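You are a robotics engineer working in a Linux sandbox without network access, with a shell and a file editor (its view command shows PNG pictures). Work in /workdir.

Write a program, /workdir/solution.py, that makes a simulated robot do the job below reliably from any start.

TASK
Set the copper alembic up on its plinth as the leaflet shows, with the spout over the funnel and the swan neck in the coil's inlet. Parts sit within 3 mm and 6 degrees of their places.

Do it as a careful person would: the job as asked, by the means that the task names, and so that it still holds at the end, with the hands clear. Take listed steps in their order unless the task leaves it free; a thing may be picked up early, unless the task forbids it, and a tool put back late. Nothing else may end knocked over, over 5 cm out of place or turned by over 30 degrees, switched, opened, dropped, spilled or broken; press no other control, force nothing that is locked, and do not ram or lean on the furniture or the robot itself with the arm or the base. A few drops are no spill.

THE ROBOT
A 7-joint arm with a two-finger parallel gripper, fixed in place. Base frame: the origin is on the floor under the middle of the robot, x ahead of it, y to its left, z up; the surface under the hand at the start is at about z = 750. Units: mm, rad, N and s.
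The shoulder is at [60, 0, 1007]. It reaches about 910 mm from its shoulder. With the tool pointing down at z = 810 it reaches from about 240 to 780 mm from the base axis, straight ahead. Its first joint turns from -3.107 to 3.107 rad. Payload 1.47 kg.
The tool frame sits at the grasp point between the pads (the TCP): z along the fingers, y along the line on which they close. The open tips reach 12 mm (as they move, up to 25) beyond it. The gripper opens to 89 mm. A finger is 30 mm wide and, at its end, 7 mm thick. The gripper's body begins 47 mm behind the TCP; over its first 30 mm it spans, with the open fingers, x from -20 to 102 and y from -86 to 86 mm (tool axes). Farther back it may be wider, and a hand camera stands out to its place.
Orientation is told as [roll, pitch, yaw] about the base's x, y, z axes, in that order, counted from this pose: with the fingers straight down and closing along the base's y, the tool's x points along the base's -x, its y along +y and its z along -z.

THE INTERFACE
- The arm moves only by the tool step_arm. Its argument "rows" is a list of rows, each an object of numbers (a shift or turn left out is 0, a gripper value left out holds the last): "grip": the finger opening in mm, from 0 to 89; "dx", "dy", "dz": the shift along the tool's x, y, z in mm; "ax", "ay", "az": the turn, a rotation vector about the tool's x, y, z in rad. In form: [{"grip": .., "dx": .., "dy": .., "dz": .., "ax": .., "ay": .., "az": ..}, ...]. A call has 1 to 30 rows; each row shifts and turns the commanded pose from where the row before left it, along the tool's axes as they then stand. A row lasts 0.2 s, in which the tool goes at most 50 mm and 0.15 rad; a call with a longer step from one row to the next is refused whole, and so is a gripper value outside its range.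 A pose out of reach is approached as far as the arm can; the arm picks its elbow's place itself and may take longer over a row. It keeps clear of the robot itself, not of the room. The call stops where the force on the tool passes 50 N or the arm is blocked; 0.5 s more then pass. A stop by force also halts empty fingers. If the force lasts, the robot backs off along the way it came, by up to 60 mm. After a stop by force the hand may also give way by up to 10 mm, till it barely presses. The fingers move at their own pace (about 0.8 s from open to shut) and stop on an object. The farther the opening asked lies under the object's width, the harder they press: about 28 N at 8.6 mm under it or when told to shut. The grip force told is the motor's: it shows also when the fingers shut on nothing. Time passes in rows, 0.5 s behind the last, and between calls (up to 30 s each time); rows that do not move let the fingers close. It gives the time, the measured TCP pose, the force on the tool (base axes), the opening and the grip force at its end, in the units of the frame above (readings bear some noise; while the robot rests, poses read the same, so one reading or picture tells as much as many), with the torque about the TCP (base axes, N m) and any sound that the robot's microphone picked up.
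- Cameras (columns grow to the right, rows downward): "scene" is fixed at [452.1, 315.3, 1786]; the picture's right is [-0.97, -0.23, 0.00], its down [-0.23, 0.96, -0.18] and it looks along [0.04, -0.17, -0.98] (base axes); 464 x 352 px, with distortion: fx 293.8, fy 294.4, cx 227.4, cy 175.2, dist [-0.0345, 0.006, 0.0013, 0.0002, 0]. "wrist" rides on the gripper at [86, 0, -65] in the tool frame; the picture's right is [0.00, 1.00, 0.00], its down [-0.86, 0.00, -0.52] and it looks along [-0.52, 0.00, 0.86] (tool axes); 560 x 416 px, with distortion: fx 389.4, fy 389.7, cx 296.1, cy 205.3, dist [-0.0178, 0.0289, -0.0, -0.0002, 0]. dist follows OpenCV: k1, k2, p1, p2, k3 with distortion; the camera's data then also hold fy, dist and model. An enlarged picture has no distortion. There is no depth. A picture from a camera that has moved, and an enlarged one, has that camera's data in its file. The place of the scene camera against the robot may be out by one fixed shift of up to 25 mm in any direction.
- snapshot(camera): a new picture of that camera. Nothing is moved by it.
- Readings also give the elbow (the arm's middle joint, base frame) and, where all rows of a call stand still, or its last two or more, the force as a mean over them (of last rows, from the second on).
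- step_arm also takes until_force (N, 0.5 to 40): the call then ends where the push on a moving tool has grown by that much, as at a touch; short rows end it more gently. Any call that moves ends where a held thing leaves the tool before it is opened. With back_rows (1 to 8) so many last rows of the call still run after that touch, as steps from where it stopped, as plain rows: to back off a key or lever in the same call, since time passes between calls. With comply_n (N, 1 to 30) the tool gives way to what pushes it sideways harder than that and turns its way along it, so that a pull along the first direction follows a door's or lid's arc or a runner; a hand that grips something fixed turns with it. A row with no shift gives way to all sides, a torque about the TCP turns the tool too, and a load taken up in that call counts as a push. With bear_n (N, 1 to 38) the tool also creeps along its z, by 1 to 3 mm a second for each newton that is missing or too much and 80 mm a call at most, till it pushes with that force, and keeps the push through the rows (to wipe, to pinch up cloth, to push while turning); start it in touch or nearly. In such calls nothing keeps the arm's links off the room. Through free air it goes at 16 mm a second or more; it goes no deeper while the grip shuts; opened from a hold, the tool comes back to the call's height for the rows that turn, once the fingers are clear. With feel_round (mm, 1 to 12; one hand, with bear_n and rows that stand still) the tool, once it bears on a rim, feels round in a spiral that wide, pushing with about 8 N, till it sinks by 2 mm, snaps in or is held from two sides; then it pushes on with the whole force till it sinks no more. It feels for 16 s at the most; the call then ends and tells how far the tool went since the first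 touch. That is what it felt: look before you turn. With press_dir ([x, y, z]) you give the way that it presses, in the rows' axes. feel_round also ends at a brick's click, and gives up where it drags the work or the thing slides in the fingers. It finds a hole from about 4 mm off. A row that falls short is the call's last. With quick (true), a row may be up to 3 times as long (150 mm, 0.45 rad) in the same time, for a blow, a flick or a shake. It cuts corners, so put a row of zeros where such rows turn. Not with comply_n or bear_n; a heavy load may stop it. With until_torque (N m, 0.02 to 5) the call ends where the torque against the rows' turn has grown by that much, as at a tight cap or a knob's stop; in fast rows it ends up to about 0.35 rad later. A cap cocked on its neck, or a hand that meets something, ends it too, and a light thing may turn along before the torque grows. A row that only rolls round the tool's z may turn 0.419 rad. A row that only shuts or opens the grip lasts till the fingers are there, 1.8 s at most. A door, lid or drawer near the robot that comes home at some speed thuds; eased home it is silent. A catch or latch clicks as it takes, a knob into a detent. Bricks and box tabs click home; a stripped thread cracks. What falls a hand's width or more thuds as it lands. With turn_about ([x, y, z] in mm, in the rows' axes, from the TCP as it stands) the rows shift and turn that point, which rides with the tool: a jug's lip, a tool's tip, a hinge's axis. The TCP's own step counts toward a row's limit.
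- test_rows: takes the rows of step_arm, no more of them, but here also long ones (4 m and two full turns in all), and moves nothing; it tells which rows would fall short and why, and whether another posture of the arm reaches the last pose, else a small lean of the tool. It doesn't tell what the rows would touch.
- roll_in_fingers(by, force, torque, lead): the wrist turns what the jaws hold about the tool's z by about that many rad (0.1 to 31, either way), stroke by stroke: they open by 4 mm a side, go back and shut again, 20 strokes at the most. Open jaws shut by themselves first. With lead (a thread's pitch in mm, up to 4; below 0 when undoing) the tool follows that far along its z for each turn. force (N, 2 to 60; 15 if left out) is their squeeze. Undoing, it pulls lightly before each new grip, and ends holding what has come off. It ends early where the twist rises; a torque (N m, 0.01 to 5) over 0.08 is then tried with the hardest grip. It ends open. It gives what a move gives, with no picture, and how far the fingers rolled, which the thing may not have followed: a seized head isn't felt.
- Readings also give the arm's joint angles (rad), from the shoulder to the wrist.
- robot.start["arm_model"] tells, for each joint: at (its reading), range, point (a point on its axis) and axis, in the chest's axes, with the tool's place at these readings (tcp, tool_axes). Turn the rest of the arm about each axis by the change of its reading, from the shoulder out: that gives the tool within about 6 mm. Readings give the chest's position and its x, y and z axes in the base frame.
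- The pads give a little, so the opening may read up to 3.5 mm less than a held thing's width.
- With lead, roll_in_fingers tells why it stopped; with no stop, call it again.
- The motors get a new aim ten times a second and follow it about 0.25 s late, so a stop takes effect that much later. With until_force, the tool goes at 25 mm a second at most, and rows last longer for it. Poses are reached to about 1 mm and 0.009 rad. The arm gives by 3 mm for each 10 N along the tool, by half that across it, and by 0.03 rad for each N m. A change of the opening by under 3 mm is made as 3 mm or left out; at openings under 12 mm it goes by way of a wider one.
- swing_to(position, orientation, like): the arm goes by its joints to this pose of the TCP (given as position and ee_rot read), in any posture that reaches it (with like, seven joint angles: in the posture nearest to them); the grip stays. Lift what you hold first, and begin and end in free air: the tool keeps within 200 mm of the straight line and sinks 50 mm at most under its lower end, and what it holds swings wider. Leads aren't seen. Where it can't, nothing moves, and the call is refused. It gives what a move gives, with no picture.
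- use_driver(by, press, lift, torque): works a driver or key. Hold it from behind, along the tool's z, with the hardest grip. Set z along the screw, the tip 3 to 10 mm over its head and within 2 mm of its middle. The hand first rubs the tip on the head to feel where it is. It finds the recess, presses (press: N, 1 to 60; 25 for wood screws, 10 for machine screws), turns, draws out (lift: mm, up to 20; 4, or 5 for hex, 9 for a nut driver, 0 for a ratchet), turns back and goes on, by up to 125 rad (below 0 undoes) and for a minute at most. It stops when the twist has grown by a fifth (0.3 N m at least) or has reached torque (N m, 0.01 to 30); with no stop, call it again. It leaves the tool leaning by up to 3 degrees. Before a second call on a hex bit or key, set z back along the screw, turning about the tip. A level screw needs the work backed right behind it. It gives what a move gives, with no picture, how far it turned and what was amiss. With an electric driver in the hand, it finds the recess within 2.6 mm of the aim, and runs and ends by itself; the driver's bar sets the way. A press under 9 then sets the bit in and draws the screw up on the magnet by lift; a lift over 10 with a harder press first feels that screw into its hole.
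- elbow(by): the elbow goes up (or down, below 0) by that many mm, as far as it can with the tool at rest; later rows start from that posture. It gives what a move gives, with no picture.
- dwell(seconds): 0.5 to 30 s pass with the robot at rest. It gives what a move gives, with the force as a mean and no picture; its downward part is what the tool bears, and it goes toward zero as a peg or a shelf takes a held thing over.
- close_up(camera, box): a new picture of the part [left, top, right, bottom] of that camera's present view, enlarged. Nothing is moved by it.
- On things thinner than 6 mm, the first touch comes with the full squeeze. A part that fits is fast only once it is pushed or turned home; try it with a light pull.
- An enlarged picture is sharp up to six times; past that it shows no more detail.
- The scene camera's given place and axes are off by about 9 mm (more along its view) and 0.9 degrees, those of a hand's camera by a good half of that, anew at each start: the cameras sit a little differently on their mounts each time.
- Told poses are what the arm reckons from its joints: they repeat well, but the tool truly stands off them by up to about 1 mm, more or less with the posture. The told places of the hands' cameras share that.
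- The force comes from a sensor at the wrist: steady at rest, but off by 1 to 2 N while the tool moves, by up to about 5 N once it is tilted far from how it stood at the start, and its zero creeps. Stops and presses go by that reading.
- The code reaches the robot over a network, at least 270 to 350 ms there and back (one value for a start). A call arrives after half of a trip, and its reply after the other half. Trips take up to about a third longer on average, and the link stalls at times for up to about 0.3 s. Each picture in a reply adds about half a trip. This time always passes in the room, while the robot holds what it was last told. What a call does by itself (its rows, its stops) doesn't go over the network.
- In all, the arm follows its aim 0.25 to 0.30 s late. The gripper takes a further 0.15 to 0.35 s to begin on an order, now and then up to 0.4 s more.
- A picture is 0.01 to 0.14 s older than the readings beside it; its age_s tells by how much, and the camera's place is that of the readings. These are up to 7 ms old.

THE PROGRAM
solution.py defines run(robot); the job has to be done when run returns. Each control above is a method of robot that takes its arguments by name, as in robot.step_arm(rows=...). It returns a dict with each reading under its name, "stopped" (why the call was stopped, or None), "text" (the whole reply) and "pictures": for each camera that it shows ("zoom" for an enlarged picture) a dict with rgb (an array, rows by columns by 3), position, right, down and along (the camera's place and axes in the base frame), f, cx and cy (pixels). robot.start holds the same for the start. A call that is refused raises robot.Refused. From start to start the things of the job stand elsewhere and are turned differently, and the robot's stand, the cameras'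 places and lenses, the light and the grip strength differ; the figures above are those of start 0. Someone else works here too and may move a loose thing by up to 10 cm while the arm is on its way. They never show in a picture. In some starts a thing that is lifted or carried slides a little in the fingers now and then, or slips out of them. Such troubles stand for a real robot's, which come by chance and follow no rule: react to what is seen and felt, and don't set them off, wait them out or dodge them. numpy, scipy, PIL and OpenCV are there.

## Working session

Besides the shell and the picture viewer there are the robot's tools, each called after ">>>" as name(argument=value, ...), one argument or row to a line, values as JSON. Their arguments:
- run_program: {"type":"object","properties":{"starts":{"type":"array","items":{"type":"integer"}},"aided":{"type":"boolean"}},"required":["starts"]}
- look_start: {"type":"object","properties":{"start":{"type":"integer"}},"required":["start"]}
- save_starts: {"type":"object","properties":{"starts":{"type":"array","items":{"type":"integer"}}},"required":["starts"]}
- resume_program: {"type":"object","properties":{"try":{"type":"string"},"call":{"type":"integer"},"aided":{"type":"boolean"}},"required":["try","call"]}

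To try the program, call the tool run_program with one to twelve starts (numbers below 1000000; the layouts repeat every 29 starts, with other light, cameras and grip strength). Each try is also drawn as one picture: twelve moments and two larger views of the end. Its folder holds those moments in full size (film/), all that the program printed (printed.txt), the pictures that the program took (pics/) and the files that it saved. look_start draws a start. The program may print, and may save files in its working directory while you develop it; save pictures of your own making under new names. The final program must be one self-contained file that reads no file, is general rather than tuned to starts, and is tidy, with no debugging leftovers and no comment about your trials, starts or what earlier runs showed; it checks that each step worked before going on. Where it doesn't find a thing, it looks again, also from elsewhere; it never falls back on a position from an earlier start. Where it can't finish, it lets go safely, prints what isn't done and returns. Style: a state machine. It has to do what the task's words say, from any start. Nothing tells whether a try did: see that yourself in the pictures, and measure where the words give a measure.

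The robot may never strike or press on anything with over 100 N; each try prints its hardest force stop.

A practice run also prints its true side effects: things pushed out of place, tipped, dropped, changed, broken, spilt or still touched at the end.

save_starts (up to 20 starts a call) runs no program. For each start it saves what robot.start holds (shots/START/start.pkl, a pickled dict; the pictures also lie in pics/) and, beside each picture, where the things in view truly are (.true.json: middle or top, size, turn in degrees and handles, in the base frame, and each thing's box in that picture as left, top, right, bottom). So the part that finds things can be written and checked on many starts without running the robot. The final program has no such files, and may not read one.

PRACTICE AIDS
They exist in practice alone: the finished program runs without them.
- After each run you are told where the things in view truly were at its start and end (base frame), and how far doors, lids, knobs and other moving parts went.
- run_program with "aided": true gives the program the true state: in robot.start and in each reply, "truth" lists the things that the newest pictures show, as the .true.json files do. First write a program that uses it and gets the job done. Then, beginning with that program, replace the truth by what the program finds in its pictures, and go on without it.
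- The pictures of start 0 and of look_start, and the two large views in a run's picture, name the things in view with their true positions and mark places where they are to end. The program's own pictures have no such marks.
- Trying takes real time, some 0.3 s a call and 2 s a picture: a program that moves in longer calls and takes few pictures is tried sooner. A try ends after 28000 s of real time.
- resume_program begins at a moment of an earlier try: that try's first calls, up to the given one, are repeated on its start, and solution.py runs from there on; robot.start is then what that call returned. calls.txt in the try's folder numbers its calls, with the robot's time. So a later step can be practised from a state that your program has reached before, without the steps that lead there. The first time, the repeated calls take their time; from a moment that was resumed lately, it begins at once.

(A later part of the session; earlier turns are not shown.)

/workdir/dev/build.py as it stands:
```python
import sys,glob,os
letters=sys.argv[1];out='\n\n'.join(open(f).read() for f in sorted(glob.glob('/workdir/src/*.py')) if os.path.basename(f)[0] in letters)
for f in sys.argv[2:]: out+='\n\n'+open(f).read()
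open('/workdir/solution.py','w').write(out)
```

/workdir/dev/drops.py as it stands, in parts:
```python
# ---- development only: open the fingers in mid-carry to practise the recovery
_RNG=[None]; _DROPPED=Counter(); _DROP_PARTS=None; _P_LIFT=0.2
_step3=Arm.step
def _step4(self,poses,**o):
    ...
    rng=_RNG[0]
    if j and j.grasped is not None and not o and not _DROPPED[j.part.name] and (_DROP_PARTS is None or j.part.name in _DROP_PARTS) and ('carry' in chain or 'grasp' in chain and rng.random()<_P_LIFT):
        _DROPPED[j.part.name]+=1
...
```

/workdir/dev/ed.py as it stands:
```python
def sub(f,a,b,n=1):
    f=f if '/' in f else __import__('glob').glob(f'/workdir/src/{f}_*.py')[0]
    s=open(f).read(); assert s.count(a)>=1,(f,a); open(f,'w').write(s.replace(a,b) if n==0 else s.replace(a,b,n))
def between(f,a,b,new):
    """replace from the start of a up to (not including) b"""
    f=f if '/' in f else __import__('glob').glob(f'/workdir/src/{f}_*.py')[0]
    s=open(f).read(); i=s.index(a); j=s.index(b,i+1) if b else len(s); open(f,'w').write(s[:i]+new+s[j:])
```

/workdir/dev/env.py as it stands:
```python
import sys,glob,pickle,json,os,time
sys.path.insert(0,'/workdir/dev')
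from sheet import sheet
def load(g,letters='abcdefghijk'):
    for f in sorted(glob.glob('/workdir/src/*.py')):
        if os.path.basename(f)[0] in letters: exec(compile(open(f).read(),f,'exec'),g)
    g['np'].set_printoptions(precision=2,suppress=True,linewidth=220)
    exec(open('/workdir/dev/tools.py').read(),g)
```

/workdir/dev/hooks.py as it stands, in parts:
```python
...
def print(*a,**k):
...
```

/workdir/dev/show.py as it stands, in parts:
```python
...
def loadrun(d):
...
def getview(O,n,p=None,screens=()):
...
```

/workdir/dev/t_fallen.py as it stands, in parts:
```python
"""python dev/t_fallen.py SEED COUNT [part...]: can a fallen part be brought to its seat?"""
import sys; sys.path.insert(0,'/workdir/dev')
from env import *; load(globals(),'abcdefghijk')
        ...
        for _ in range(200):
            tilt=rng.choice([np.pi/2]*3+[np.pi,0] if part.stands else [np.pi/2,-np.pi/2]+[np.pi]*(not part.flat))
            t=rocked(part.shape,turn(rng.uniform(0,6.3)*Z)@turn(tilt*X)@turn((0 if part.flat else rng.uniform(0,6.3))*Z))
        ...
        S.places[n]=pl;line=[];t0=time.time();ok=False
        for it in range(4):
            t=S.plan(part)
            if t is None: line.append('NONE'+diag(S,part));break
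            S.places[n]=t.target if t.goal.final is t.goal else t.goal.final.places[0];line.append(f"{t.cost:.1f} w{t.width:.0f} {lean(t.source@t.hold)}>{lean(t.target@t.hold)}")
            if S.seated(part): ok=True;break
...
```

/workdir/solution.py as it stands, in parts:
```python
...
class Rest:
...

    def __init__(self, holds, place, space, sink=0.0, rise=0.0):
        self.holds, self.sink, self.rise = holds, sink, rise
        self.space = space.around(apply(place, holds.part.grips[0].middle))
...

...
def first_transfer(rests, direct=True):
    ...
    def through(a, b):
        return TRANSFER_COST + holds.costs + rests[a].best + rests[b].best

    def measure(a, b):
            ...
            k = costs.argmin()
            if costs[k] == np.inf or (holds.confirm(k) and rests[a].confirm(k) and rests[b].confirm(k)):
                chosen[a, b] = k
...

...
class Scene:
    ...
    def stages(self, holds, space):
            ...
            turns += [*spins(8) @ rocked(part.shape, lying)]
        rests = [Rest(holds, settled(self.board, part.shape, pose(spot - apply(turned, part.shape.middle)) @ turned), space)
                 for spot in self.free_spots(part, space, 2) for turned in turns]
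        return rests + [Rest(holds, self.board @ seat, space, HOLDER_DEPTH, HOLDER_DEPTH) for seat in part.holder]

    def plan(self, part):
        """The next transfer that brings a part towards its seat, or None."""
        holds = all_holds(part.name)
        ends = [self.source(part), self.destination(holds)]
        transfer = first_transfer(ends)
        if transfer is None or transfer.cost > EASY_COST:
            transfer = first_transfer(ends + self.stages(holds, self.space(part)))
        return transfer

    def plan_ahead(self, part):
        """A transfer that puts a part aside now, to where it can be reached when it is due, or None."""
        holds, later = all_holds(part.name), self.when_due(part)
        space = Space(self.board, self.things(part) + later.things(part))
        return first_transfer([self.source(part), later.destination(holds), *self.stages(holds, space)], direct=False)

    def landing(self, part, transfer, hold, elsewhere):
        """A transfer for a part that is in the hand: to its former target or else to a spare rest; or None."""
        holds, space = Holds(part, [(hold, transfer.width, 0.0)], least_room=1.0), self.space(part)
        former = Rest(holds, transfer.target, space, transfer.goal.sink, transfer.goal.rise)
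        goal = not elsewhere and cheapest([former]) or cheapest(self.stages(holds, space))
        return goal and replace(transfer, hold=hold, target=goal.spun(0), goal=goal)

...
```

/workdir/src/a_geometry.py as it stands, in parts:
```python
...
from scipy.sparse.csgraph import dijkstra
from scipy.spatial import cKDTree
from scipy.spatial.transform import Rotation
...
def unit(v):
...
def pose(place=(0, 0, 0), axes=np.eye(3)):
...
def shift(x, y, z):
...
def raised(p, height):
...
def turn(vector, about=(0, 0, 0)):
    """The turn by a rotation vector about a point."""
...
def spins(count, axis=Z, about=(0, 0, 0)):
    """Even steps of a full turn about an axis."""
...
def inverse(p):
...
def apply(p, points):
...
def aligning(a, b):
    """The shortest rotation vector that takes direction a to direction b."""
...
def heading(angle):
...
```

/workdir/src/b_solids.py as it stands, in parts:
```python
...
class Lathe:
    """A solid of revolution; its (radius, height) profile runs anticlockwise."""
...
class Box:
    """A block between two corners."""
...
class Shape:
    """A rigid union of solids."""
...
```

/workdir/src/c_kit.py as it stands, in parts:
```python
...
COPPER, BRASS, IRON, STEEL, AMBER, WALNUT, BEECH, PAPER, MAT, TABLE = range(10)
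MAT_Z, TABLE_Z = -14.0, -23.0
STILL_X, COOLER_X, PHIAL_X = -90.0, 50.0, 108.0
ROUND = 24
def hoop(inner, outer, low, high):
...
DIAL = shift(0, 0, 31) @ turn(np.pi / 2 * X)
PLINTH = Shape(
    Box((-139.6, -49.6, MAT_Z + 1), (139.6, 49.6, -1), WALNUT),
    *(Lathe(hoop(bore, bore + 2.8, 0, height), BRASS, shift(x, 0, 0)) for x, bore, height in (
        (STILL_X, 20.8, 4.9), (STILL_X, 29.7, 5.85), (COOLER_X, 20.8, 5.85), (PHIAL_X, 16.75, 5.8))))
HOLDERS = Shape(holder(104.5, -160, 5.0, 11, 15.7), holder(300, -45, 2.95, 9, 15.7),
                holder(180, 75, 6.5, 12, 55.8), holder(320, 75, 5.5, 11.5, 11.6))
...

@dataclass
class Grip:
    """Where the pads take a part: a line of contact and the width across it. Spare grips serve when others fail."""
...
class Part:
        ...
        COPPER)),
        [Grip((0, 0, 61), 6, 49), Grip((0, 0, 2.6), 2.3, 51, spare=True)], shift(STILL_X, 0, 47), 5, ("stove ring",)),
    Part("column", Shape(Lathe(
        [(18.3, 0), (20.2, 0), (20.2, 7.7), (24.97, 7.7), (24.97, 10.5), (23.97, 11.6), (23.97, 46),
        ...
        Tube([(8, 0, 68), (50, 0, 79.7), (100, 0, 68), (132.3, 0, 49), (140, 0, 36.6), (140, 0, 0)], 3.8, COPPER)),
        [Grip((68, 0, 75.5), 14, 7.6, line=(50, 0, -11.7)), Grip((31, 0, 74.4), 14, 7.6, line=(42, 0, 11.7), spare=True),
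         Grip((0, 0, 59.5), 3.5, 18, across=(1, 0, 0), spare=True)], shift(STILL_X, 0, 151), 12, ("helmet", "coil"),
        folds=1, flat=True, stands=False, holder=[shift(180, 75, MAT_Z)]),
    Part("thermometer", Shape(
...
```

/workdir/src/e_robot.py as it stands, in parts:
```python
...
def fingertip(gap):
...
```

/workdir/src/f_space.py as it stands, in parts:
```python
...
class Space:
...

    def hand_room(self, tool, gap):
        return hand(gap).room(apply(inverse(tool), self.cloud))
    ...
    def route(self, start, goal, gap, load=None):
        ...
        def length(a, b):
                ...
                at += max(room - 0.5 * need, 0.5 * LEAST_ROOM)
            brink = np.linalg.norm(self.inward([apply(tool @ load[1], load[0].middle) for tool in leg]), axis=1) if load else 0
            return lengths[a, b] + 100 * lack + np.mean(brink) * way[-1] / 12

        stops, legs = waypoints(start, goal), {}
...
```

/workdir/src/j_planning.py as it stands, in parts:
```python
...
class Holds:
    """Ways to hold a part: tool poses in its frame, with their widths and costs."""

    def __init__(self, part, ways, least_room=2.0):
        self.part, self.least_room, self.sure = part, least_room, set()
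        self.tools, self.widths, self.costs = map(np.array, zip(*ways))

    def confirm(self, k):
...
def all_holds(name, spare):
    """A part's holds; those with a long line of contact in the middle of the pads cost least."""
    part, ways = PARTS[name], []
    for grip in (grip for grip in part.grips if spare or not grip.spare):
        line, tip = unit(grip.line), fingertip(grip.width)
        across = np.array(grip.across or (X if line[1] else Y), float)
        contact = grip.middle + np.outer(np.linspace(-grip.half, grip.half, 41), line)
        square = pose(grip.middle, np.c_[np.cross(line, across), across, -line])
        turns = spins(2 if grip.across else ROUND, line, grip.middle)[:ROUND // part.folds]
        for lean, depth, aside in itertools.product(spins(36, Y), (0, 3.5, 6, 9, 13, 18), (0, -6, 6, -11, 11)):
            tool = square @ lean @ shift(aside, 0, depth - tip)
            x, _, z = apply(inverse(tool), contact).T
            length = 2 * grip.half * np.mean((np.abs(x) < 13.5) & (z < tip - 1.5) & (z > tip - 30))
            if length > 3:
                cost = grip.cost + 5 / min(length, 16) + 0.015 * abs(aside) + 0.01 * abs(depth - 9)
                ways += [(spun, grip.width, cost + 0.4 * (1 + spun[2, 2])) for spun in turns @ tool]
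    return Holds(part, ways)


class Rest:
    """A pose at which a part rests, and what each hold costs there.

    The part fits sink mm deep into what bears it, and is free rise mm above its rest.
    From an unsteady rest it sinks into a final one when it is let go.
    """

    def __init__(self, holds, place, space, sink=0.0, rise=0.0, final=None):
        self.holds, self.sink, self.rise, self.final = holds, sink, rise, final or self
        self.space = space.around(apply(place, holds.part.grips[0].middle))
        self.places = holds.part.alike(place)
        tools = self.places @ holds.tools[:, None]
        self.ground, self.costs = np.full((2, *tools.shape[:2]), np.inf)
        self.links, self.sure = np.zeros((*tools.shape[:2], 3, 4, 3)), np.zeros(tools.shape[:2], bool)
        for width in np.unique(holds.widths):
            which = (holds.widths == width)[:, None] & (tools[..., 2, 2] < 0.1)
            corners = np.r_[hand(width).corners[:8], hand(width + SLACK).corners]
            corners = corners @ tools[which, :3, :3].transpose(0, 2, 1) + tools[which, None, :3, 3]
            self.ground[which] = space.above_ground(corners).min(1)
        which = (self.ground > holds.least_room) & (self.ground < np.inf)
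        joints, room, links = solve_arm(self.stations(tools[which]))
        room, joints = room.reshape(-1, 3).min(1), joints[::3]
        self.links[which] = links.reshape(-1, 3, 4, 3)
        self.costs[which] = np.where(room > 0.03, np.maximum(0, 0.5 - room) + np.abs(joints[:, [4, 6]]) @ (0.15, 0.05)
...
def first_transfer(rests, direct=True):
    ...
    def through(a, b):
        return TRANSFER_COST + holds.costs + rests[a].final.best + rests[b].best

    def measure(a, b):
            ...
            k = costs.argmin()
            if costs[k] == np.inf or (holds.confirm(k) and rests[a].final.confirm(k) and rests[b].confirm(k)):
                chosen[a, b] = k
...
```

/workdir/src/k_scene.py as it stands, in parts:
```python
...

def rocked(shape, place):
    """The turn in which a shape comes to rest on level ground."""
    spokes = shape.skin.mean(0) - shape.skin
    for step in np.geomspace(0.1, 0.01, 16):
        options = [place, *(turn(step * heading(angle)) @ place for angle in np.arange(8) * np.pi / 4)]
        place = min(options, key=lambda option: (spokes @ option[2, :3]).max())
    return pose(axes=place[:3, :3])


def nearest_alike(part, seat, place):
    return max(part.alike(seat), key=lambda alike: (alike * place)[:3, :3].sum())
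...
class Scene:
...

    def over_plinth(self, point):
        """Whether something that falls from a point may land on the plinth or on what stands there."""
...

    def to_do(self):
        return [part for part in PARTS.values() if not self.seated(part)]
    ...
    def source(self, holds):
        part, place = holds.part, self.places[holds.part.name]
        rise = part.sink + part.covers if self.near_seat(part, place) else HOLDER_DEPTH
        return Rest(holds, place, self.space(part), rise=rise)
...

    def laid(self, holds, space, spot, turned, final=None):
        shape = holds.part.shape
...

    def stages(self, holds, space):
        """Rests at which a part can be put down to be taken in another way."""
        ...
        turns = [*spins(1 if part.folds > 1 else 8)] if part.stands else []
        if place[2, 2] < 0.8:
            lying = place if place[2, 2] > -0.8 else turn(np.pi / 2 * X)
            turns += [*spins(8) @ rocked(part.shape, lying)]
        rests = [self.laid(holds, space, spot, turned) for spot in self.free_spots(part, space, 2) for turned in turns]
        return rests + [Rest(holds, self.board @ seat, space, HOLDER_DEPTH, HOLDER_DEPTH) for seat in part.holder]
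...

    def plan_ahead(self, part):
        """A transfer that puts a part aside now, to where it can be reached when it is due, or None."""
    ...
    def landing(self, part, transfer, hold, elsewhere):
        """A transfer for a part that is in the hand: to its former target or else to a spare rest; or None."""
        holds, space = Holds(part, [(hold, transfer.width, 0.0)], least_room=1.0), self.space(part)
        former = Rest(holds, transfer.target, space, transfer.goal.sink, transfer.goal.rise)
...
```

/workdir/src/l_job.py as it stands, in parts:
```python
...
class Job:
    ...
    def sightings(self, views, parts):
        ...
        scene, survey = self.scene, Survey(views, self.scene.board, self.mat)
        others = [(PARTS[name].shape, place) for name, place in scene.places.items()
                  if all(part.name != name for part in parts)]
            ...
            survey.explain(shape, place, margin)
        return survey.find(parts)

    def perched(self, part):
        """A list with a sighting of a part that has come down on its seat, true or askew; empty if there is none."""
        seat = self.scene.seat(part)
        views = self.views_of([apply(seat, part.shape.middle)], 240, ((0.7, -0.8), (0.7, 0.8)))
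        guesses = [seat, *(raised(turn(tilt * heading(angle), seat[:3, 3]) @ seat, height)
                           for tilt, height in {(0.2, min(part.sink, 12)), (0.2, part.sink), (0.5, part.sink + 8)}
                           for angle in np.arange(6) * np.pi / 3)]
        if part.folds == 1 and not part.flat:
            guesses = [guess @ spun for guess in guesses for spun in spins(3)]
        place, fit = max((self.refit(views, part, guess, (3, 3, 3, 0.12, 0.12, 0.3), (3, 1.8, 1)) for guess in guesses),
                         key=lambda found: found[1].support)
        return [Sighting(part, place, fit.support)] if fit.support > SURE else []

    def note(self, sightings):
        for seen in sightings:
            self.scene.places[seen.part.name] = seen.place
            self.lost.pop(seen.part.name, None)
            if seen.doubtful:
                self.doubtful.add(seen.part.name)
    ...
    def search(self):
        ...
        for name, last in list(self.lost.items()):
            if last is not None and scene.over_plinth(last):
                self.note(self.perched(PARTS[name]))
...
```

```bash
cd /workdir && pkill -f t_fallen; free -g | head -2; cat > /tmp/e4.py <<'E'
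import sys; sys.path.insert(0,'/workdir/dev')
from ed import *
sub('j','''    """Ways to hold a part: tool poses in its frame, with their widths and costs."""
''','''    """Ways to hold a part: tool poses in its frame, with their widths and costs.

    Holds that differ only by a small shift are of one kind.
    """
''')
sub('j','''        self.tools, self.widths, self.costs = map(np.array, zip(*ways))
''','''        self.tools, self.widths, self.costs, kinds = map(np.array, zip(*sorted(ways, key=lambda way: way[2])))
        _, self.typical, self.kinds = np.unique(kinds, axis=0, return_index=True, return_inverse=True)
''')
between('j','''    part, ways = PARTS[name], []''','''@dataclass
class Transfer''','''    part, ways = PARTS[name], []
    for number, grip in enumerate(grip for grip in part.grips if spare or not grip.spare):
        line, tip = unit(grip.line), fingertip(grip.width)
        across = np.array(grip.across or (X if line[1] else Y), float)
        contact = grip.middle + np.outer(np.linspace(-grip.half, grip.half, 41), line)
        square = pose(grip.middle, np.c_[np.cross(line, across), across, -line])
        turns = spins(2 if grip.across else ROUND, line, grip.middle)[:ROUND // part.folds]
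        for (k, lean), depth, aside in itertools.product(enumerate(spins(36, Y)), (0, 3.5, 6, 9, 13, 18), (0, -6, 6, -11, 11)):
            tool = square @ lean @ shift(aside, 0, depth - tip)
            x, _, z = apply(inverse(tool), contact).T
            length = 2 * grip.half * np.mean((np.abs(x) < 13.5) & (z < tip - 1.5) & (z > tip - 30))
            if length > 3:
                cost = grip.cost + 5 / min(length, 16) + 0.015 * abs(aside) + 0.01 * abs(depth - 9)
                ways += [(spun, grip.width, cost + 0.4 * (1 + spun[2, 2]), (number, k, m)) for m, spun in enumerate(turns @ tool)]
    return Holds(part, ways)


def squeeze(room):
    return 3 / np.clip(room, 0.1, 12)


class Rest:
    """A pose at which a part rests, and what each hold costs there: a guess at first, till it is confirmed.

    The part fits sink mm deep into what bears it, and is free rise mm above its rest.
    From an unsteady rest it sinks into a final one when it is let go.
    """

    def __init__(self, holds, place, space, sink=0.0, rise=0.0, final=None):
        self.holds, self.sink, self.rise, self.final = holds, sink, rise, final or self
        self.places, self.sure, self.wide = holds.part.alike(place), set(), space
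        tools = self.places @ holds.tools[holds.typical, None]
        strains, which = np.full(tools.shape[:2], np.inf), tools[..., 2, 2] < 0.1
        strains[which] = self.strain(tools[which], -0.1)[0]
        lowest = np.array([(hand(width + SLACK).corners @ spun[:, 2, :3].T).min(0)
                           for width, spun in zip(holds.widths[holds.typical], tools)])
        skin = apply(place, holds.part.shape.skin)
        room = holds.tools[:, :, 3] @ self.places[:, 2].T + lowest[holds.kinds] - (skin[:, 2] - space.above_ground(skin)).min()
        self.costs = np.where(room > holds.least_room, strains[holds.kinds] + squeeze(room), np.inf)
        self.best = self.costs.min(1)

    @cached_property
    def space(self):
        return self.wide.around(apply(self.places[0], self.holds.part.grips[0].middle))

    def stations(self, tool):
        """The tool at the part, backed off from it, and with the part lifted."""
        return np.stack([tool, tool @ shift(0, 0, -BACK_OFF), raised(tool, self.rise + LIFT)], -3)

    def strain(self, tools, least):
        """What it costs the arm to work at tool poses, and where its joints are then."""
        joints, room, links = solve_arm(self.stations(tools))
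        room = room.reshape(-1, 3).min(1)
        return np.where(room > least, np.maximum(0, 0.5 - room) + np.abs(joints[::3, [4, 6]]) @ (0.15, 0.05), np.inf), links

    def spun(self, k):
        """Of the poses that are all the same to the part, the best for a hold."""
        return self.places[self.costs[k].argmin()]

    def cost(self, tool, width):
        there, back, up = self.stations(tool)
        least, space = self.holds.least_room, self.space
        room = space.above_ground(apply(there, np.r_[hand(width).corners[:8], hand(width + SLACK).corners])).min()
        for station, gap, spare in ((there, width + SLACK, 0), (there, width, 0), (back, width + SLACK, 4), (up, width, 2),
                                    ((there + back) / 2, width + SLACK, 0)):
            room = min(room, space.hand_room(station, gap) - spare)
            if room <= least:
                return np.inf
        strain, links = self.strain(tool, 0.03)
        room = min(room, min(map(space.arm_room, links)) - 5)
        return strain[0] + squeeze(room) if room > least else np.inf

    def confirm(self, k):
        """Reckon a hold's cost with all that stands round it; tell whether that was done before."""
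        at = k, self.costs[k].argmin()
        if at in self.sure:
            return True
        self.sure.add(at)
        self.costs[at] = self.cost(self.spun(k) @ self.holds.tools[k], self.holds.widths[k])
        self.best[k] = self.costs[k].min()
        return False


''')
sub('k','[(hold, transfer.width, 0.0)]','[(hold, transfer.width, 0.0, (0,))]')
E
python /tmp/e4.py; (OMP_NUM_THREADS=1 nohup python dev/t_fallen.py 2 12 ther siev funn > /tmp/fallen2.txt 2>&1 &) ; OMP_NUM_THREADS=1 timeout 400 python dev/t_fallen.py 3 14 swan; cat /tmp/fallen2.txt
```

```text
               total        used        free      shared  buff/cache   available
Mem:               3           2           1           0           0           0
FAIL swan L23 x462 [-62.  -6.] z0 tilt92 7s NONE no hold
FAIL swan L18 x604 [102. 122.] z-14 tilt91 2s NONE hold w8
FAIL swan L4 x703 [-160.  -35.] z-14 tilt90 1s NONE hold w8
FAIL swan L21 x653 [141. 148.] z-14 tilt91 1s NONE hold w8
FAIL swan L23 x462 [47. 90.] z-14 tilt90 1s NONE hold w8
FAIL swan L16 x653 [186.  55.] z-14 tilt96 1s NONE no hold
FAIL swan L11 x553 [149. 172.] z-23 tilt95 2s NONE hold w8
ok   swan L19 x603 [214. 101.] z-14 tilt92 1s 17.4 w8 13>13|9.4 w8 58>79
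FAIL swan L18 x604 [149. 166.] z-23 tilt100 1s NONE hold w8
ok   swan L26 x603 [ 74. 138.] z-14 tilt93 4s 13.3 w8 7>7|7.7 w8 63>77
FAIL swan L6 x605 [ 70. 102.] z-14 tilt90 1s NONE hold w8
FAIL swan L1 x554 [195.  82.] z-14 tilt92 2s NONE hold w8
ok   swan L18 x604 [184. 128.] z-14 tilt91 3s 10.2 w8 36>84|4.1 w8 15>15
FAIL swan L28 x654 [ 98. 124.] z-14 tilt95 1s NONE hold w8
FAIL siev L24 x703 [ 165. -154.] z-14 tilt106 1s NONE no hold
ok   siev L25 x653 [-171.  -40.] z-14 tilt106 14s 17.3 w6 10>10|11.0 w6 37>70|4.4 w12 0>0
ok   siev L27 x391 [-192.  165.] z-23 tilt106 11s 17.0 w12 7>7|10.2 w6 66>40|4.3 w12 0>0
FAIL siev L14 x604 [-105.  -80.] z-14 tilt106 1s NONE no hold
FAIL siev L11 x553 [  30. -115.] z-14 tilt106 1s NONE hold w6
FAIL siev L25 x653 [-129.  -28.] z-0 tilt180 1s NONE no hold
```

```bash
cd /workdir && ps aux --sort=-rss | head -4 | cut -c1-150; cat /tmp/fallen2.txt; pkill -f t_fallen; cat > dev/x10.py <<'E'
import sys; sys.path.insert(0,'/workdir/dev')
from env import *; load(globals(),'abcdefghijk')
L=pickle.load(open('dev/layouts.pkl','rb'))
cases=pickle.load(open(f'/tmp/fallen_{sys.argv[1]}.pkl','rb'))
def feas(h,r,n=60):
    out=[]
    for it in range(3000):
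        c=h.costs+r.best
        c[out]=np.inf
        k=c.argmin()
        if c[k]==np.inf or len(out)>=n: break
        if h.confirm(k) and r.confirm(k): out.append(k)
    return out
for i in map(int,sys.argv[2:]):
    k,n,pl=cases[i];part=PARTS[n];board,places=L[k]
    S=Scene(board,board);S.places=dict(places);S.leaflet=board@shift(150,200,TABLE_Z);S=S.when_due(part);S.places[n]=pl
    h=all_holds(n,True);sp=S.space(part);print(n,len(h.costs),'side',pl[2,1],'spots',[apply(inverse(board),s).round() for s in S.free_spots(part,sp,2)])
    for name,rs in (('src',[S.source(h)]),('dst',[S.destination(h)]),('stage',S.stages(h,sp)),('over',S.overturns(h,sp))):
        print(name,[dict(Counter(h.widths[np.isfinite(r.best+h.costs)].round().astype(int).tolist())) for r in rs[:9]])
E
python dev/x10.py 3 1 2 3; python dev/x10.py 2 2
```

```text
USER       PID %CPU %MEM    VSZ   RSS TTY      STAT START   TIME COMMAND
root         1  0.3  0.3  65636 13700 ?        S<Ll 01:52   1:03 /process_api --firecracker-init --addr 0.0.0.0:2024 --max-ws-buffer-size 32768 --bloc
FAIL siev L24 x703 [ 165. -154.] z-14 tilt106 1s NONE no hold
ok   siev L25 x653 [-171.  -40.] z-14 tilt106 14s 17.3 w6 10>10|11.0 w6 37>70|4.4 w12 0>0
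ok   siev L27 x391 [-192.  165.] z-23 tilt106 11s 17.0 w12 7>7|10.2 w6 66>40|4.3 w12 0>0
FAIL siev L14 x604 [-105.  -80.] z-14 tilt106 1s NONE no hold
FAIL siev L11 x553 [  30. -115.] z-14 tilt106 1s NONE hold w6
FAIL siev L25 x653 [-129.  -28.] z-0 tilt180 1s NONE no hold
ok   siev L22 x654 [ -92. -233.] z-15 tilt106 1s 5.9 w12 16>90
FAIL siev L14 x604 [ -31. -136.] z-14 tilt106 1s NONE no hold
ok   siev L28 x654 [-175. -209.] z-14 tilt106 7s 10.8 w12 36>70|4.4 w12 0>0
swan neck 52008 side 0.9992537445608853 spots [array([-269., -114.,  -14.]), array([-269.,    6.,  -14.])]
src [{8: 1256, 18: 144}]
dst [{8: 16733, 18: 225}]
stage [{8: 78, 18: 56}, {8: 97, 18: 25}, {8: 94, 18: 54}, {8: 64, 18: 60}, {8: 87, 18: 57}, {8: 97, 18: 21}, {8: 93, 18: 54}, {8: 63, 18: 60}, {8: 82, 18: 52}]
over [{18: 452, 8: 112}, {18: 452, 8: 79}, {8: 127, 18: 320}, {8: 124, 18: 266}, {18: 415, 8: 114}, {18: 448, 8: 102}, {8: 142, 18: 379}, {8: 137, 18: 134}]
swan neck 52008 side 0.999198273593534 spots [array([-269., -114.,  -14.]), array([-269.,    6.,  -14.])]
src [{8: 47, 18: 52}]
dst [{8: 11541, 18: 175}]
stage [{8: 48, 18: 56}, {8: 72, 18: 52}, {8: 86, 18: 20}, {8: 85, 18: 55}, {8: 68, 18: 60}, {8: 81, 18: 60}, {8: 88, 18: 22}, {8: 77, 18: 48}, {8: 30}]
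over [{8: 107, 18: 429}, {18: 452, 8: 89}, {8: 125, 18: 228}, {8: 122, 18: 282}, {18: 360, 8: 93}, {8: 102, 18: 362}, {8: 129, 18: 299}, {8: 134, 18: 162}]
swan neck 52008 side 0.9992537445608853 spots [array([-269., -114.,  -14.]), array([-269.,    6.,  -14.])]
src [{8: 842, 18: 151}]
dst [{8: 14063, 18: 250}]
stage [{8: 93, 18: 34}, {8: 95, 18: 51}, {8: 67, 18: 58}, {8: 82, 18: 54}, {8: 93, 18: 22}, {8: 88, 18: 51}, {8: 62, 18: 55}, {8: 75, 18: 53}, {8: 89, 18: 20}]
over [{8: 112, 18: 414}, {18: 452, 8: 84}, {8: 125, 18: 360}, {8: 127, 18: 228}, {18: 360, 8: 100}, {8: 86, 18: 414}, {8: 118, 18: 311}, {8: 129, 18: 114}]
sieve 2048 side -0.7514663425617167 spots [array([-261., -151.,  -14.]), array([-141., -166.,  -14.])]
src [{6: 153, 12: 1}]
dst [{6: 548, 12: 526}]
stage [{6: 326, 12: 399}, {6: 153, 12: 1}, {6: 153, 12: 1}, {6: 152, 12: 1}, {6: 94}, {6: 153, 12: 1}, {6: 153, 12: 1}, {6: 153, 12: 1}, {6: 96}]
over []
```

```bash
cd /workdir && cat > /tmp/e5.py <<'E'
import sys; sys.path.insert(0,'/workdir/dev')
from ed import *
sub('c',''' spare=True),
         Grip((0, 0, 59.5), 3.5, 18, across=(1, 0, 0), spare=True)], shift''',''' spare=True)],
        shift''')
sub('c','holder=[shift(180, 75, MAT_Z)]','holder=shift(180, 75, MAT_Z) @ spins(18, -Z)[:6]')
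sub('j','''    From an unsteady rest it sinks into a final one when it is let go.
''','')
sub('j',''', rise=0.0, final=None):
        self.holds, self.sink, self.rise, self.final = holds, sink, rise, final or self''',''', rise=0.0):
        self.holds, self.sink, self.rise = holds, sink, rise''')
sub('j','rests[a].final.','rests[a].',0)
between('k','''    def laid(self''','''    def stages''','')
between('k','''        rests = [self.laid''','''    def plan_ahead''','''        rests = [Rest(holds, settled(self.board, part.shape, pose(spot - apply(turned, part.shape.middle)) @ turned), space)
                 for spot in self.free_spots(part, space, 2) for turned in turns]
        return rests + [Rest(holds, self.board @ seat, space, HOLDER_DEPTH, HOLDER_DEPTH) for seat in part.holder
                        if space.load_room(part.shape, self.board @ seat) > -2]

    def plan(self, part):
        """The next transfer that brings a part towards its seat, or None."""
        for spare in (False, True):
            holds = all_holds(part.name, spare)
            ends = [self.source(holds), self.destination(holds)]
            transfer = first_transfer(ends)
            if transfer is None or transfer.cost > EASY_COST:
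                transfer = first_transfer(ends + self.stages(holds, self.space(part)))
            if transfer:
                return transfer

    def blocker(self, part):
        """A loose part without which a part could be taken, or None."""
        for other in self.to_do():
            if other is not part and other.name in self.places:
                cleared = copy.deepcopy(self)
                if np.linalg.norm((cleared.places.pop(other.name) - self.places[part.name])[:3, 3]) < 170 and cleared.plan(part):
                    return other

''')
sub('dev/t_fallen.py','S.places[n]=t.target if t.goal.final is t.goal else t.goal.final.places[0];line','S.places[n]=t.target;line')
sub('dev/t_fallen.py',"            if t is None: line","""            if t is None and (b:=S.blocker(part)) and (e:=S.plan_ahead(b)): S.places[b.name]=e.target;line.append('aside '+b.name);continue
            if t is None: line""")
sub('dev/t_fallen.py',"range(4)","range(5)")
sub('dev/t_fallen.py',"[np.pi/2]*3+[np.pi,0] if part.stands","[np.pi/2]*4+[np.pi]*(n[:4] in 'colu buck boil pede')+[0] if part.stands")
sub('dev/x10.py',",('over',S.overturns(h,sp))","")
E
python /tmp/e5.py; (OMP_NUM_THREADS=1 nohup python dev/t_fallen.py 2 16 ther siev funn > /tmp/fallen2.txt 2>&1 &) ; OMP_NUM_THREADS=1 timeout 400 python dev/t_fallen.py 3 20 swan; sleep 200; cat /tmp/fallen2.txt
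```

```text
FAIL swan L23 x462 [-62.  -6.] z0 tilt92 7s NONE no hold
ok   swan L18 x604 [102. 122.] z-14 tilt91 4s 10.7 w8 22>85|4.2 w8 15>15
ok   swan L4 x703 [-160.  -35.] z-14 tilt90 4s 16.4 w8 2>2|11.0 w8 32>82|4.7 w8 15>15
ok   swan L21 x653 [141. 148.] z-14 tilt91 4s 16.1 w8 8>8|10.5 w8 22>85|4.3 w8 7>7
ok   swan L23 x462 [47. 90.] z-14 tilt90 1s 10.4 w8 22>85|4.0 w8 15>15
FAIL swan L16 x653 [186.  55.] z-14 tilt96 1s NONE no hold
FAIL swan L11 x553 [149. 172.] z-23 tilt95 1s NONE hold w8
ok   swan L19 x603 [214. 101.] z-14 tilt92 1s 17.4 w8 13>13|9.4 w8 58>79
FAIL swan L18 x604 [149. 166.] z-23 tilt100 1s NONE hold w8
ok   swan L26 x603 [ 74. 138.] z-14 tilt93 4s 13.3 w8 7>7|7.7 w8 63>77
ok   swan L6 x605 [ 70. 102.] z-14 tilt90 2s 16.5 w8 18>18|10.4 w8 22>85|4.2 w8 16>16
ok   swan L1 x554 [195.  82.] z-14 tilt92 3s 16.4 w8 7>7|10.0 w8 13>87|4.0 w8 15>15
ok   swan L18 x604 [184. 128.] z-14 tilt91 1s 16.2 w8 12>12|9.0 w8 58>79
FAIL swan L28 x654 [ 98. 124.] z-14 tilt95 3s NONE hold w8
FAIL swan L10 x603 [233.  82.] z-14 tilt100 2s NONE hold w8
FAIL swan L20 x554 [176.  89.] z-14 tilt97 1s NONE no hold
ok   swan L14 x604 [ 69. 106.] z-14 tilt91 1s 10.4 w8 12>87|4.3 w8 15>15
FAIL swan L19 x603 [170. 102.] z-14 tilt97 1s NONE no hold
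FAIL swan L14 x604 [139.  80.] z-14 tilt94 2s NONE hold w8
FAIL swan L3 x604 [-24. -29.] z-0 tilt95 6s NONE no hold
ok   siev L24 x703 [ 165. -154.] z-14 tilt106 31s aside coil|17.3 w12 4>4|11.3 w12 36>70|4.6 w12 10>10
ok   siev L25 x653 [-171.  -40.] z-14 tilt106 12s 17.3 w6 10>10|11.0 w6 37>70|4.4 w12 0>0
ok   siev L27 x391 [-192.  165.] z-23 tilt106 10s 17.0 w12 7>7|10.2 w6 66>40|4.3 w12 0>0
ok   siev L14 x604 [-105.  -80.] z-14 tilt106 12s aside pedestal|11.9 w6 38>70|4.4 w12 0>0
ok   siev L11 x553 [  30. -115.] z-14 tilt106 14s aside pedestal|11.4 w6 37>70|4.4 w12 10>10
ok   siev L25 x653 [-275.  -62.] z-14 tilt106 8s 12.3 w12 26>80|4.4 w12 0>0
ok   siev L8 x604 [  62. -159.] z-14 tilt106 8s 10.8 w6 36>70|4.4 w12 0>0
ok   siev L3 x604 [-231.  -36.] z-14 tilt0 3s 4.3 w12 0>0
ok   siev L10 x603 [-53. 102.] z-14 tilt106 12s 16.9 w6 6>10|10.9 w6 37>70|4.4 w12 10>10
ok   siev L17 x603 [-164.  -91.] z-14 tilt0 3s 4.4 w12 0>0
ok   siev L22 x654 [-43. -87.] z-14 tilt106 20s aside funnel|16.7 w6 56>56|11.1 w6 36>70|4.4 w12 0>0
FAIL siev L23 x462 [-209.  -42.] z-14 tilt106 1s NONE hold w6
FAIL siev L3 x604 [-117.   32.] z-0 tilt106 3s NONE no hold
ok   siev L13 x553 [ 187. -150.] z-14 tilt106 14s aside pedestal|10.8 w6 37>70|4.4 w12 10>10
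ok   siev L28 x654 [ -81. -148.] z-14 tilt106 8s 11.2 w6 39>70|4.4 w12 0>0
ok   siev L26 x603 [ 121. -135.] z-14 tilt106 20s aside helmet|17.0 w6 33>6|11.0 w6 37>70|4.4 w12 10>10
FAIL funn L25 x653 [ 157. -219.] z-14 tilt180 2s NONE hold w9
ok   funn L6 x605 [ -82. -166.] z-14 tilt64 0s 5.0 w32 7>70
ok   funn L7 x703 [ 38. -38.] z-0 tilt64 1s 5.0 w32 14>50
ok   funn L5 x553 [ 13. -67.] z-14 tilt64 0s 5.1 w32 8>60
ok   funn L0 x653 [322. -26.] z-14 tilt64 0s 4.6 w32 6>60
FAIL funn L15 x704 [ 186. -140.] z-14 tilt180 2s NONE hold w9
FAIL funn L3 x604 [ -52. -112.] z-14 tilt180 1s NONE hold w9
ok   funn L9 x603 [  47. -223.] z-14 tilt64 0s 4.4 w32 34>30
FAIL funn L23 x462 [132. -85.] z-14 tilt180 1s NONE hold w9
FAIL funn L10 x603 [ -70. -202.] z-14 tilt180 1s NONE hold w9
FAIL funn L3 x604 [-15. -45.] z-0 tilt180 3s NONE hold w9
FAIL funn L20 x554 [114. -27.] z-0 tilt64 9s NONE no hold
ok   funn L8 x604 [-66. -74.] z-14 tilt64 0s 5.4 w32 14>60
FAIL funn L28 x654 [  -1. -154.] z-14 tilt180 1s NONE hold w9
ok   funn L21 x653 [ 270. -106.] z-14 tilt64 0s 4.6 w32 5>60
ok   funn L6 x605 [-148. -133.] z-14 tilt64 0s 4.9 w32 10>70
ok   ther L1 x554 [228. -25.] z-14 tilt90 1s 10.2 w28 30>60|4.1 w28 0>0
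ok   ther L12 x603 [106. -41.] z-0 tilt90 1s 10.5 w28 60>30|4.1 w28 0>0
FAIL ther L13 x553 [161.  38.] z-14 tilt90 2s NONE no hold
FAIL ther L28 x654 [-11.  89.] z-14 tilt90 3s NONE no hold
ok   ther L11 x553 [ 24. -98.] z-14 tilt90 0s 7.3 w28 50>40
ok   ther L28 x654 [ 85. 127.] z-14 tilt90 1s 16.8 w28 20>20|10.3 w28 30>60|4.2 w28 0>0
FAIL ther L23 x462 [-35. -16.] z-0 tilt90 8s NONE no hold
ok   ther L25 x653 [ 45. -46.] z-0 tilt90 4s 10.7 w28 70>36|4.1 w28 0>0
ok   ther L22 x654 [ 115. -199.] z-14 tilt90 0s 10.3 w28 30>60|4.1 w28 0>0
ok   ther L8 x604 [173.  46.] z-14 tilt90 0s 11.0 w28 50>40|4.1 w28 0>0
ok   ther L23 x462 [252.   6.] z-14 tilt90 0s 10.3 w28 20>70|4.1 w28 0>0
FAIL ther L2 x752 [-20. -17.] z-0 tilt90 4s NONE no hold
FAIL ther L6 x605 [-60. -69.] z-14 tilt90 1s NONE no hold
FAIL ther L28 x654 [-48. -33.] z0 tilt90 5s NONE no hold
ok   ther L2 x752 [ 129. -100.] z-14 tilt90 3s 21.1 w28 10>10|14.9 w28 30>60|8.8 w28 0>0|4.3 w28 20>20
FAIL ther L2 x752 [-14. -42.] z-0 tilt90 3s NONE no hold
```

```bash
cd /workdir && cat > /tmp/e6.py <<'E'
import sys; sys.path.insert(0,'/workdir/dev')
from ed import *
sub('k','''        if place[2, 2] < 0.8:
            lying = place if place[2, 2] > -0.8 else turn(np.pi / 2 * X)
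            turns += [*spins(8) @ rocked(part.shape, lying)]
''','''        if place[2, 2] < -0.8:
            turns += [*spins(8) @ turn(-1.65 * Y)]
        elif place[2, 2] < 0.8:
            lying = rocked(part.shape, place)
            turns += [*spins(8) @ (pose(axes=place[:3, :3]) if lying[2, :3] @ place[2, :3] > 0.95 else lying)]
''')
E
python /tmp/e6.py; cat > dev/x11.py <<'E'
import sys; sys.path.insert(0,'/workdir/dev')
from env import *; load(globals(),'abcdefghijk')
L=pickle.load(open('dev/layouts.pkl','rb'))
cases=sum((pickle.load(open(f'/tmp/fallen_{a}.pkl','rb')) for a in sys.argv[1:]),[])
for k,n,pl in cases:
    part=PARTS[n];board,places=L[k];out=[]
    for SLACK,least in ((12,2),(6,2),(6,.8),(4,.3)):
        S=Scene(board,board);S.places=dict(places);S.leaflet=board@shift(150,200,TABLE_Z);S=S.when_due(part);S.places[n]=pl
        all_holds.cache_clear();all_holds(n,True).least_room=least
        t=S.plan(part);out.append(f"{t.cost:.0f}w{t.width:.0f}" if t else '-')
        if t: break
    print(n,k,apply(inverse(board)@pl,part.shape.middle).round(),out,flush=True)
E
(python dev/x11.py 2 > /tmp/a.txt &) ; python dev/x11.py 3; sleep 100; cat /tmp/a.txt
```

```text
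swan neck 23 [-62.  -6.   7.] ['-', '-', '-', '-']
swan neck 16 [186.  55.  -6.] ['-', '-', '-', '-']
swan neck 11 [149. 172. -15.] ['-', '-', '-', '-']
swan neck 18 [149. 166. -13.] ['-', '-', '-', '-']
swan neck 28 [ 98. 124.  -6.] ['-', '-', '-', '-']
swan neck 10 [233.  82.  -4.] ['-', '-', '-', '-']
swan neck 20 [176.  89.  -5.] ['-', '-', '-', '-']
swan neck 19 [170. 102.  -5.] ['-', '-', '-', '-']
swan neck 14 [139.  80.  -6.] ['-', '-', '-', '-']
swan neck 3 [-24. -29.   8.] ['-', '-', '-', '-']
sieve 23 [-209.  -42.   -1.] ['-', '-', '-', '-']
sieve 3 [-117.   32.   13.] ['-', '-', '-', '-']
funnel 25 [ 157. -219.    3.] ['11w9']
funnel 15 [ 186. -140.    3.] ['11w9']
funnel 3 [ -52. -112.    3.] ['11w9']
funnel 23 [132. -85.   3.] ['11w9']
funnel 10 [ -70. -202.    3.] ['11w9']
funnel 3 [-15. -45.  17.] ['12w9']
funnel 20 [114. -27.  10.] ['-', '-', '-', '-']
funnel 28 [  -1. -154.    3.] ['11w9']
thermometer 13 [161.  38.  -8.] ['-', '-', '-', '-']
thermometer 28 [-11.  89.  -8.] ['-', '-', '-', '-']
thermometer 23 [-35. -16.   6.] ['-', '-', '-', '-']
thermometer 2 [-20. -17.   6.] ['-', '-', '-', '-']
thermometer 6 [-60. -69.  -8.] ['-', '-', '-', '-']
thermometer 28 [-48. -33.   6.] ['-', '-', '-', '-']
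thermometer 2 [-14. -42.   6.] ['-', '-', '-', '-']
```

```bash
cd /workdir && cat > /tmp/e7.py <<'E'
import sys; sys.path.insert(0,'/workdir/dev')
from ed import *
sub('a','import cKDTree','import ConvexHull, cKDTree')
between('k','''def rocked(''','''def nearest_alike''','''def rocked(shape, place):
    """The turn in which a shape comes to rest on level ground: onto its lowest side close by."""
    sides = ConvexHull(apply(pose(axes=place[:3, :3]), shape.fine_skin - shape.skin.mean(0))).equations
    down = sides[np.argmax(sides[:, 3] - 1000 * np.maximum(0, sides[:, 2] + 0.8)), :3]
    return turn(aligning(down, -Z)) @ pose(axes=place[:3, :3])


''')
sub('j','''    The part fits sink mm deep into what bears it, and is free rise mm above its rest.
''','''    The part fits sink mm deep into what bears it, and is free rise mm above its rest.
    From an unsteady rest it sinks into a final one when it is let go.
''')
sub('j',''', rise=0.0):
        self.holds, self.sink, self.rise = holds, sink, rise''',''', rise=0.0, final=None):
        self.holds, self.sink, self.rise, self.final = holds, sink, rise, final or self''')
sub('j','rests[a].best + rests[b].best','rests[a].final.best + rests[b].best')
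sub('j','rests[a].confirm(k) and rests[b]','rests[a].final.confirm(k) and rests[b]')
between('k','''        part, place = holds.part, self.places[holds.part.name]
        turns =''','''        return rests + [Rest(holds, self.board @ seat''','''        def laid(spot, turned, final=None):
            return Rest(holds, settled(self.board, part.shape, pose(spot - apply(turned, part.shape.middle)) @ turned),
                        space, final=final)

        part, rests = holds.part, []
        lying = pose(axes=self.places[part.name][:3, :3])
        lying = turn(-1.65 * Y) if lying[2, 2] < -0.8 else lying
        steady = rocked(part.shape, lying)
        for spot in self.free_spots(part, space, 2):
            rests += [laid(spot, spun) for spun in spins(1 if part.folds > 1 else 8) if part.stands]
            rests += [laid(spot, spun @ lying, laid(spot, spun @ steady)) for spun in spins(8) if steady[2, 2] < 0.8]
''')
sub('dev/t_fallen.py','S.places[n]=t.target;line','S.places[n]=t.goal.final.places[0] if t.goal.final is not t.goal else t.target;line')
# hazard over the plinth
sub('f','''            brink = np.linalg.norm(self.inward([apply(tool @ load[1], load[0].middle) for tool in leg]), axis=1) if load else 0
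            return lengths[a, b] + 100 * lack + np.mean(brink) * way[-1] / 12
''','''            hazard = self.hazard([apply(tool @ load[1], load[0].middle) for tool in leg]).mean() if load else 0
            return lengths[a, b] + 100 * lack + hazard * way[-1]
''')
sub('f','''    def hand_room(self''','''    def over_plinth(self, points):
        """Whether what falls from points may land on the plinth or on what stands there."""
        return (np.abs(apply(inverse(self.board), points)[..., :2]) < (190, 100)).all(-1)

    def hazard(self, points):
        """How much harm a load would come to if it fell from points."""
        return np.linalg.norm(self.inward(points), axis=-1) / 12 + 2 * self.over_plinth(points)

    def hand_room(self''')
between('k','''    def over_plinth''','''    def to_do''','')
sub('l','scene.over_plinth(','scene.space().over_plinth(',0)
# search on the plinth
sub('c','''PLINTH = Shape(
    Box((-139.6, -49.6, MAT_Z + 1), (139.6, 49.6, -1), WALNUT),
    *(Lathe(hoop(bore, bore + 2.8, 0, height), BRASS, shift(x, 0, 0)) for x, bore, height in (
        (STILL_X, 20.8, 4.9), (STILL_X, 29.7, 5.85), (COOLER_X, 20.8, 5.85), (PHIAL_X, 16.75, 5.8))))
''','''RINGS = Shape(*(Lathe(hoop(bore, bore + 2.8, 0, height), BRASS, shift(x, 0, 0)) for x, bore, height in (
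    (STILL_X, 20.8, 4.9), (STILL_X, 29.7, 5.85), (COOLER_X, 20.8, 5.85), (PHIAL_X, 16.75, 5.8))), grain=2.0)
PLINTH = Shape(Box((-139.6, -49.6, MAT_Z + 1), (139.6, 49.6, -1), WALNUT), *RINGS.solids)
''')
between('l','''        others = [(PARTS[name].shape, place) for name''','''        return survey.find(parts)''','''        survey.explain(*scene.things()[0], 8)
        survey.explain(RINGS, scene.plinth, 1)
        survey.explain(HOLDERS, scene.board, 0)
        for name in scene.places.keys() - {part.name for part in parts}:
            survey.explain(PARTS[name].shape, scene.places[name])
''')
between('l','''    def perched(self''','''    def note(self''','''    def perched(self, part):
        """A list with a sighting of a part that has come down on its seat, true or askew; empty if there is none."""
        def slid(guess):
            scores = sum(edginess(view, part.shape, guess, slides) for view in views)
            return np.max(scores), pose(slides[np.argmax(scores)]) @ guess

        seat, slides = self.scene.seat(part), ground_grid(np.eye(4), (-24, -24), (24.1, 24.1), 1.5, 0).reshape(-1, 3)
        views = self.views_of([apply(seat, part.shape.middle)], 240, ((0.7, -0.8), (0.7, 0.8)))
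        guesses = [raised(turn(tilt * heading(angle), seat[:3, 3]) @ seat, height) @ spun
                   for tilt, height in ((0, 0), (0, part.sink), (0.2, min(part.sink, 12)), (0.2, part.sink), (0.5, part.sink + 8))
                   for angle in np.arange(6 if tilt else 1) * np.pi / 3
                   for spun in spins(6 if part.folds == 1 and not part.flat else 1)]
        guesses = [seat, *(guess for _, guess in sorted(map(slid, guesses), key=lambda found: -found[0])[:10])]
        place, fit = max((self.refit(views, part, guess, (3, 3, 3, 0.12, 0.12, 0.3), (3, 1.8, 1)) for guess in guesses),
                         key=lambda found: found[1].support)
        return [Sighting(part, place, fit.support)] if fit.support > SURE else []

''')
E
python /tmp/e7.py; cat dev/tf.sh; cat dev/t_find.py 2>/dev/null | head -30; (OMP_NUM_THREADS=1 nohup python dev/t_fallen.py 3 24 swan > /tmp/fallen3.txt 2>&1 &)
```

```text
export OMP_NUM_THREADS=1 OPENBLAS_NUM_THREADS=1; cd /workdir; (python dev/t_find.py 116 117 118 119 120 122 123 128 > /tmp/o1 2>&1 &  python dev/t_find.py 130 131 134 135 141 142 143 > /tmp/o2 2>&1; wait); cat /tmp/o1 /tmp/o2
import sys; sys.path.insert(0,'/workdir/dev')
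from env import *; load(globals(),'abcdefghi')
REF=pickle.load(open('dev/ref.pkl','rb'))
def err(part,a,b):
    d=np.linalg.norm(apply(a,part.shape.middle)-apply(b,part.shape.middle));t=np.degrees(angle_between(a[:3,2],b[:3,2]))
    y=0 if part.folds>1 else np.degrees(angle_between(a[:3,0],b[:3,0]))
    if part.name=='coil': y=0
    if part.name=='thermometer': y=min(y,180-y)
    return d,t,y
for s in [int(a) for a in sys.argv[1:]] or STARTS:
    V,board,truth,log=survey_data(s)
    t0=time.time();S=Survey(V['survey'],board,mat_tint(V['survey'],board))
    S.explain(LEAFLET,S.leaflet(),8);S.explain(PLINTH,board);S.explain(HOLDERS,board,0)
    F=[];sp0=S.spots;second=[]
    def sp(p):
        r=list(sp0(p));F.extend(f for x in r for f in x.values())
        return r
    S.spots=sp
    P=S.find(list(PARTS.values()));second=[x.part.name[:4] for x in P if x.doubtful];P={x.part.name:x.place for x in P};line=[]
    for n,part in PARTS.items():
        good=[f.score for f in F if f.part is part and (lambda e:e[0]<4 and e[1]<10 and e[2]<12)(err(part,f.place,REF[s][n]))]
        c=apply(REF[s][n],part.shape.middle)
        bad=[(f.score,f.part.name[:4]+('' if f.part is not part else '*')) for f in F if (f.part is part or np.linalg.norm(apply(f.place,f.part.shape.middle)-c)<25) and not (f.part is part and (lambda e:e[0]<7 and e[1]<25)(err(part,f.place,REF[s][n])))]
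        g=max(good,default=0);b=max(bad,default=(0,''))
        e=err(part,P[n],REF[s][n]) if n in P else None
        if e is None or e[0]>4 or e[1]>10 or e[2]>12 or g<b[0]+.04 or g<.45: line.append(f"{n[:4]} {g:.2f} vs {b[0]:.2f}{b[1]} "+('MISS' if e is None else str(np.round(e).astype(int))))
    print(s,len(F),second,round(time.time()-t0),' | '.join(line),flush=True)
```

```bash
cd /workdir && sed -i 's/S.explain(PLINTH,board)/S.explain(RINGS,board,1)/' dev/t_find.py && cat > dev/inject.py <<'E'
"""python dev/inject.py RUN PART seed count part,part... : hook file /tmp/inj.py that resumes just before PART; prints the call"""
import sys,re; A=sys.argv[1:]; sys.path.insert(0,'/workdir/dev')
from show import *
O=loadrun(A[0]);board,plinth,leaflet,places=O['scene'];names=list(PARTS);first=names.index(A[1])
call=[int(re.search(r'#(\d+)',l).group(1)) for l in open(f'/workdir/runs/{A[0]}/log.txt') if 'INSPECT '+A[1] in l][0]
for n in names[first:]: places[n]=next(F['guess'] for F in O['fits'] if F['name']==n)
mat=mat_tint([getview(O,k) for k in range(7,15)],board)
r=lambda a:f"np.array({np.asarray(a).tolist()})"
open('/tmp/inj.py','w').write(f"""
def _inject(self):
    _JOB[0]=self
    self.scene=Scene({r(board)},{r(plinth)});self.scene.leaflet={r(leaflet)};self.mat={r(mat)};self.arm.mount={r(O['mount'])}
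    self.scene.places={{{','.join(repr(n)+':'+r(p) for n,p in places.items())}}}
    self.arm.opening=round(self.arm.gap)
    return self.choose
Job.find_plinth=_inject
MAX_ATTEMPTS=60
_SEED={A[2]};_DROP_COUNT={A[3]};_DROP_PARTS={A[4].split(',')}
""")
print('call',call)
E
sed -i 's/and not _DROPPED\[j.part.name\]/and _DROPPED[j.part.name]<_DROP_COUNT/; s/^_SEED=0/_SEED=0;_DROP_COUNT=1/; s/_P_LIFT=0.2/_P_LIFT=0.35/' dev/drops.py
python dev/inject.py 019_start209 "swan neck" 1 3 "swan neck,thermometer" && python dev/build.py abcdefghijkl dev/hooks.py dev/drops.py /tmp/inj.py; sed -n 325,345p runs/019_start209/calls.txt | cut -c1-120; grep "INSPECT swan" runs/019_start209/log.txt; cat /tmp/fallen3.txt; (nohup sh dev/tf.sh > /tmp/tf.txt 2>&1 &)
```

```text
call 354
325 660.6 s swing_to
326 662.2 s step_arm
327 662.6 s snapshot
328 666.0 s swing_to
329 666.4 s snapshot
330 669.3 s swing_to
331 669.7 s snapshot
332 674.0 s step_arm
333 678.0 s swing_to
334 678.3 s snapshot
335 680.0 s step_arm
336 682.5 s step_arm
337 684.1 s step_arm
338 686.2 s step_arm
339 686.6 s snapshot
340 690.8 s step_arm
341 691.1 s snapshot
342 693.9 s step_arm
343 694.3 s snapshot
344 696.6 s step_arm
345 699.7 s step_arm
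 718.9 #354 INSPECT swan neck
FAIL swan L23 x462 [-62.  -6.] z0 tilt90 8s NONE no hold
ok   swan L18 x604 [102. 122.] z-14 tilt90 5s 11.3 w8 12>87|4.2 w8 15>15
ok   swan L4 x703 [-160.  -35.] z-14 tilt90 3s 16.5 w8 2>2|11.0 w8 52>78|4.0 w8 15>15
```

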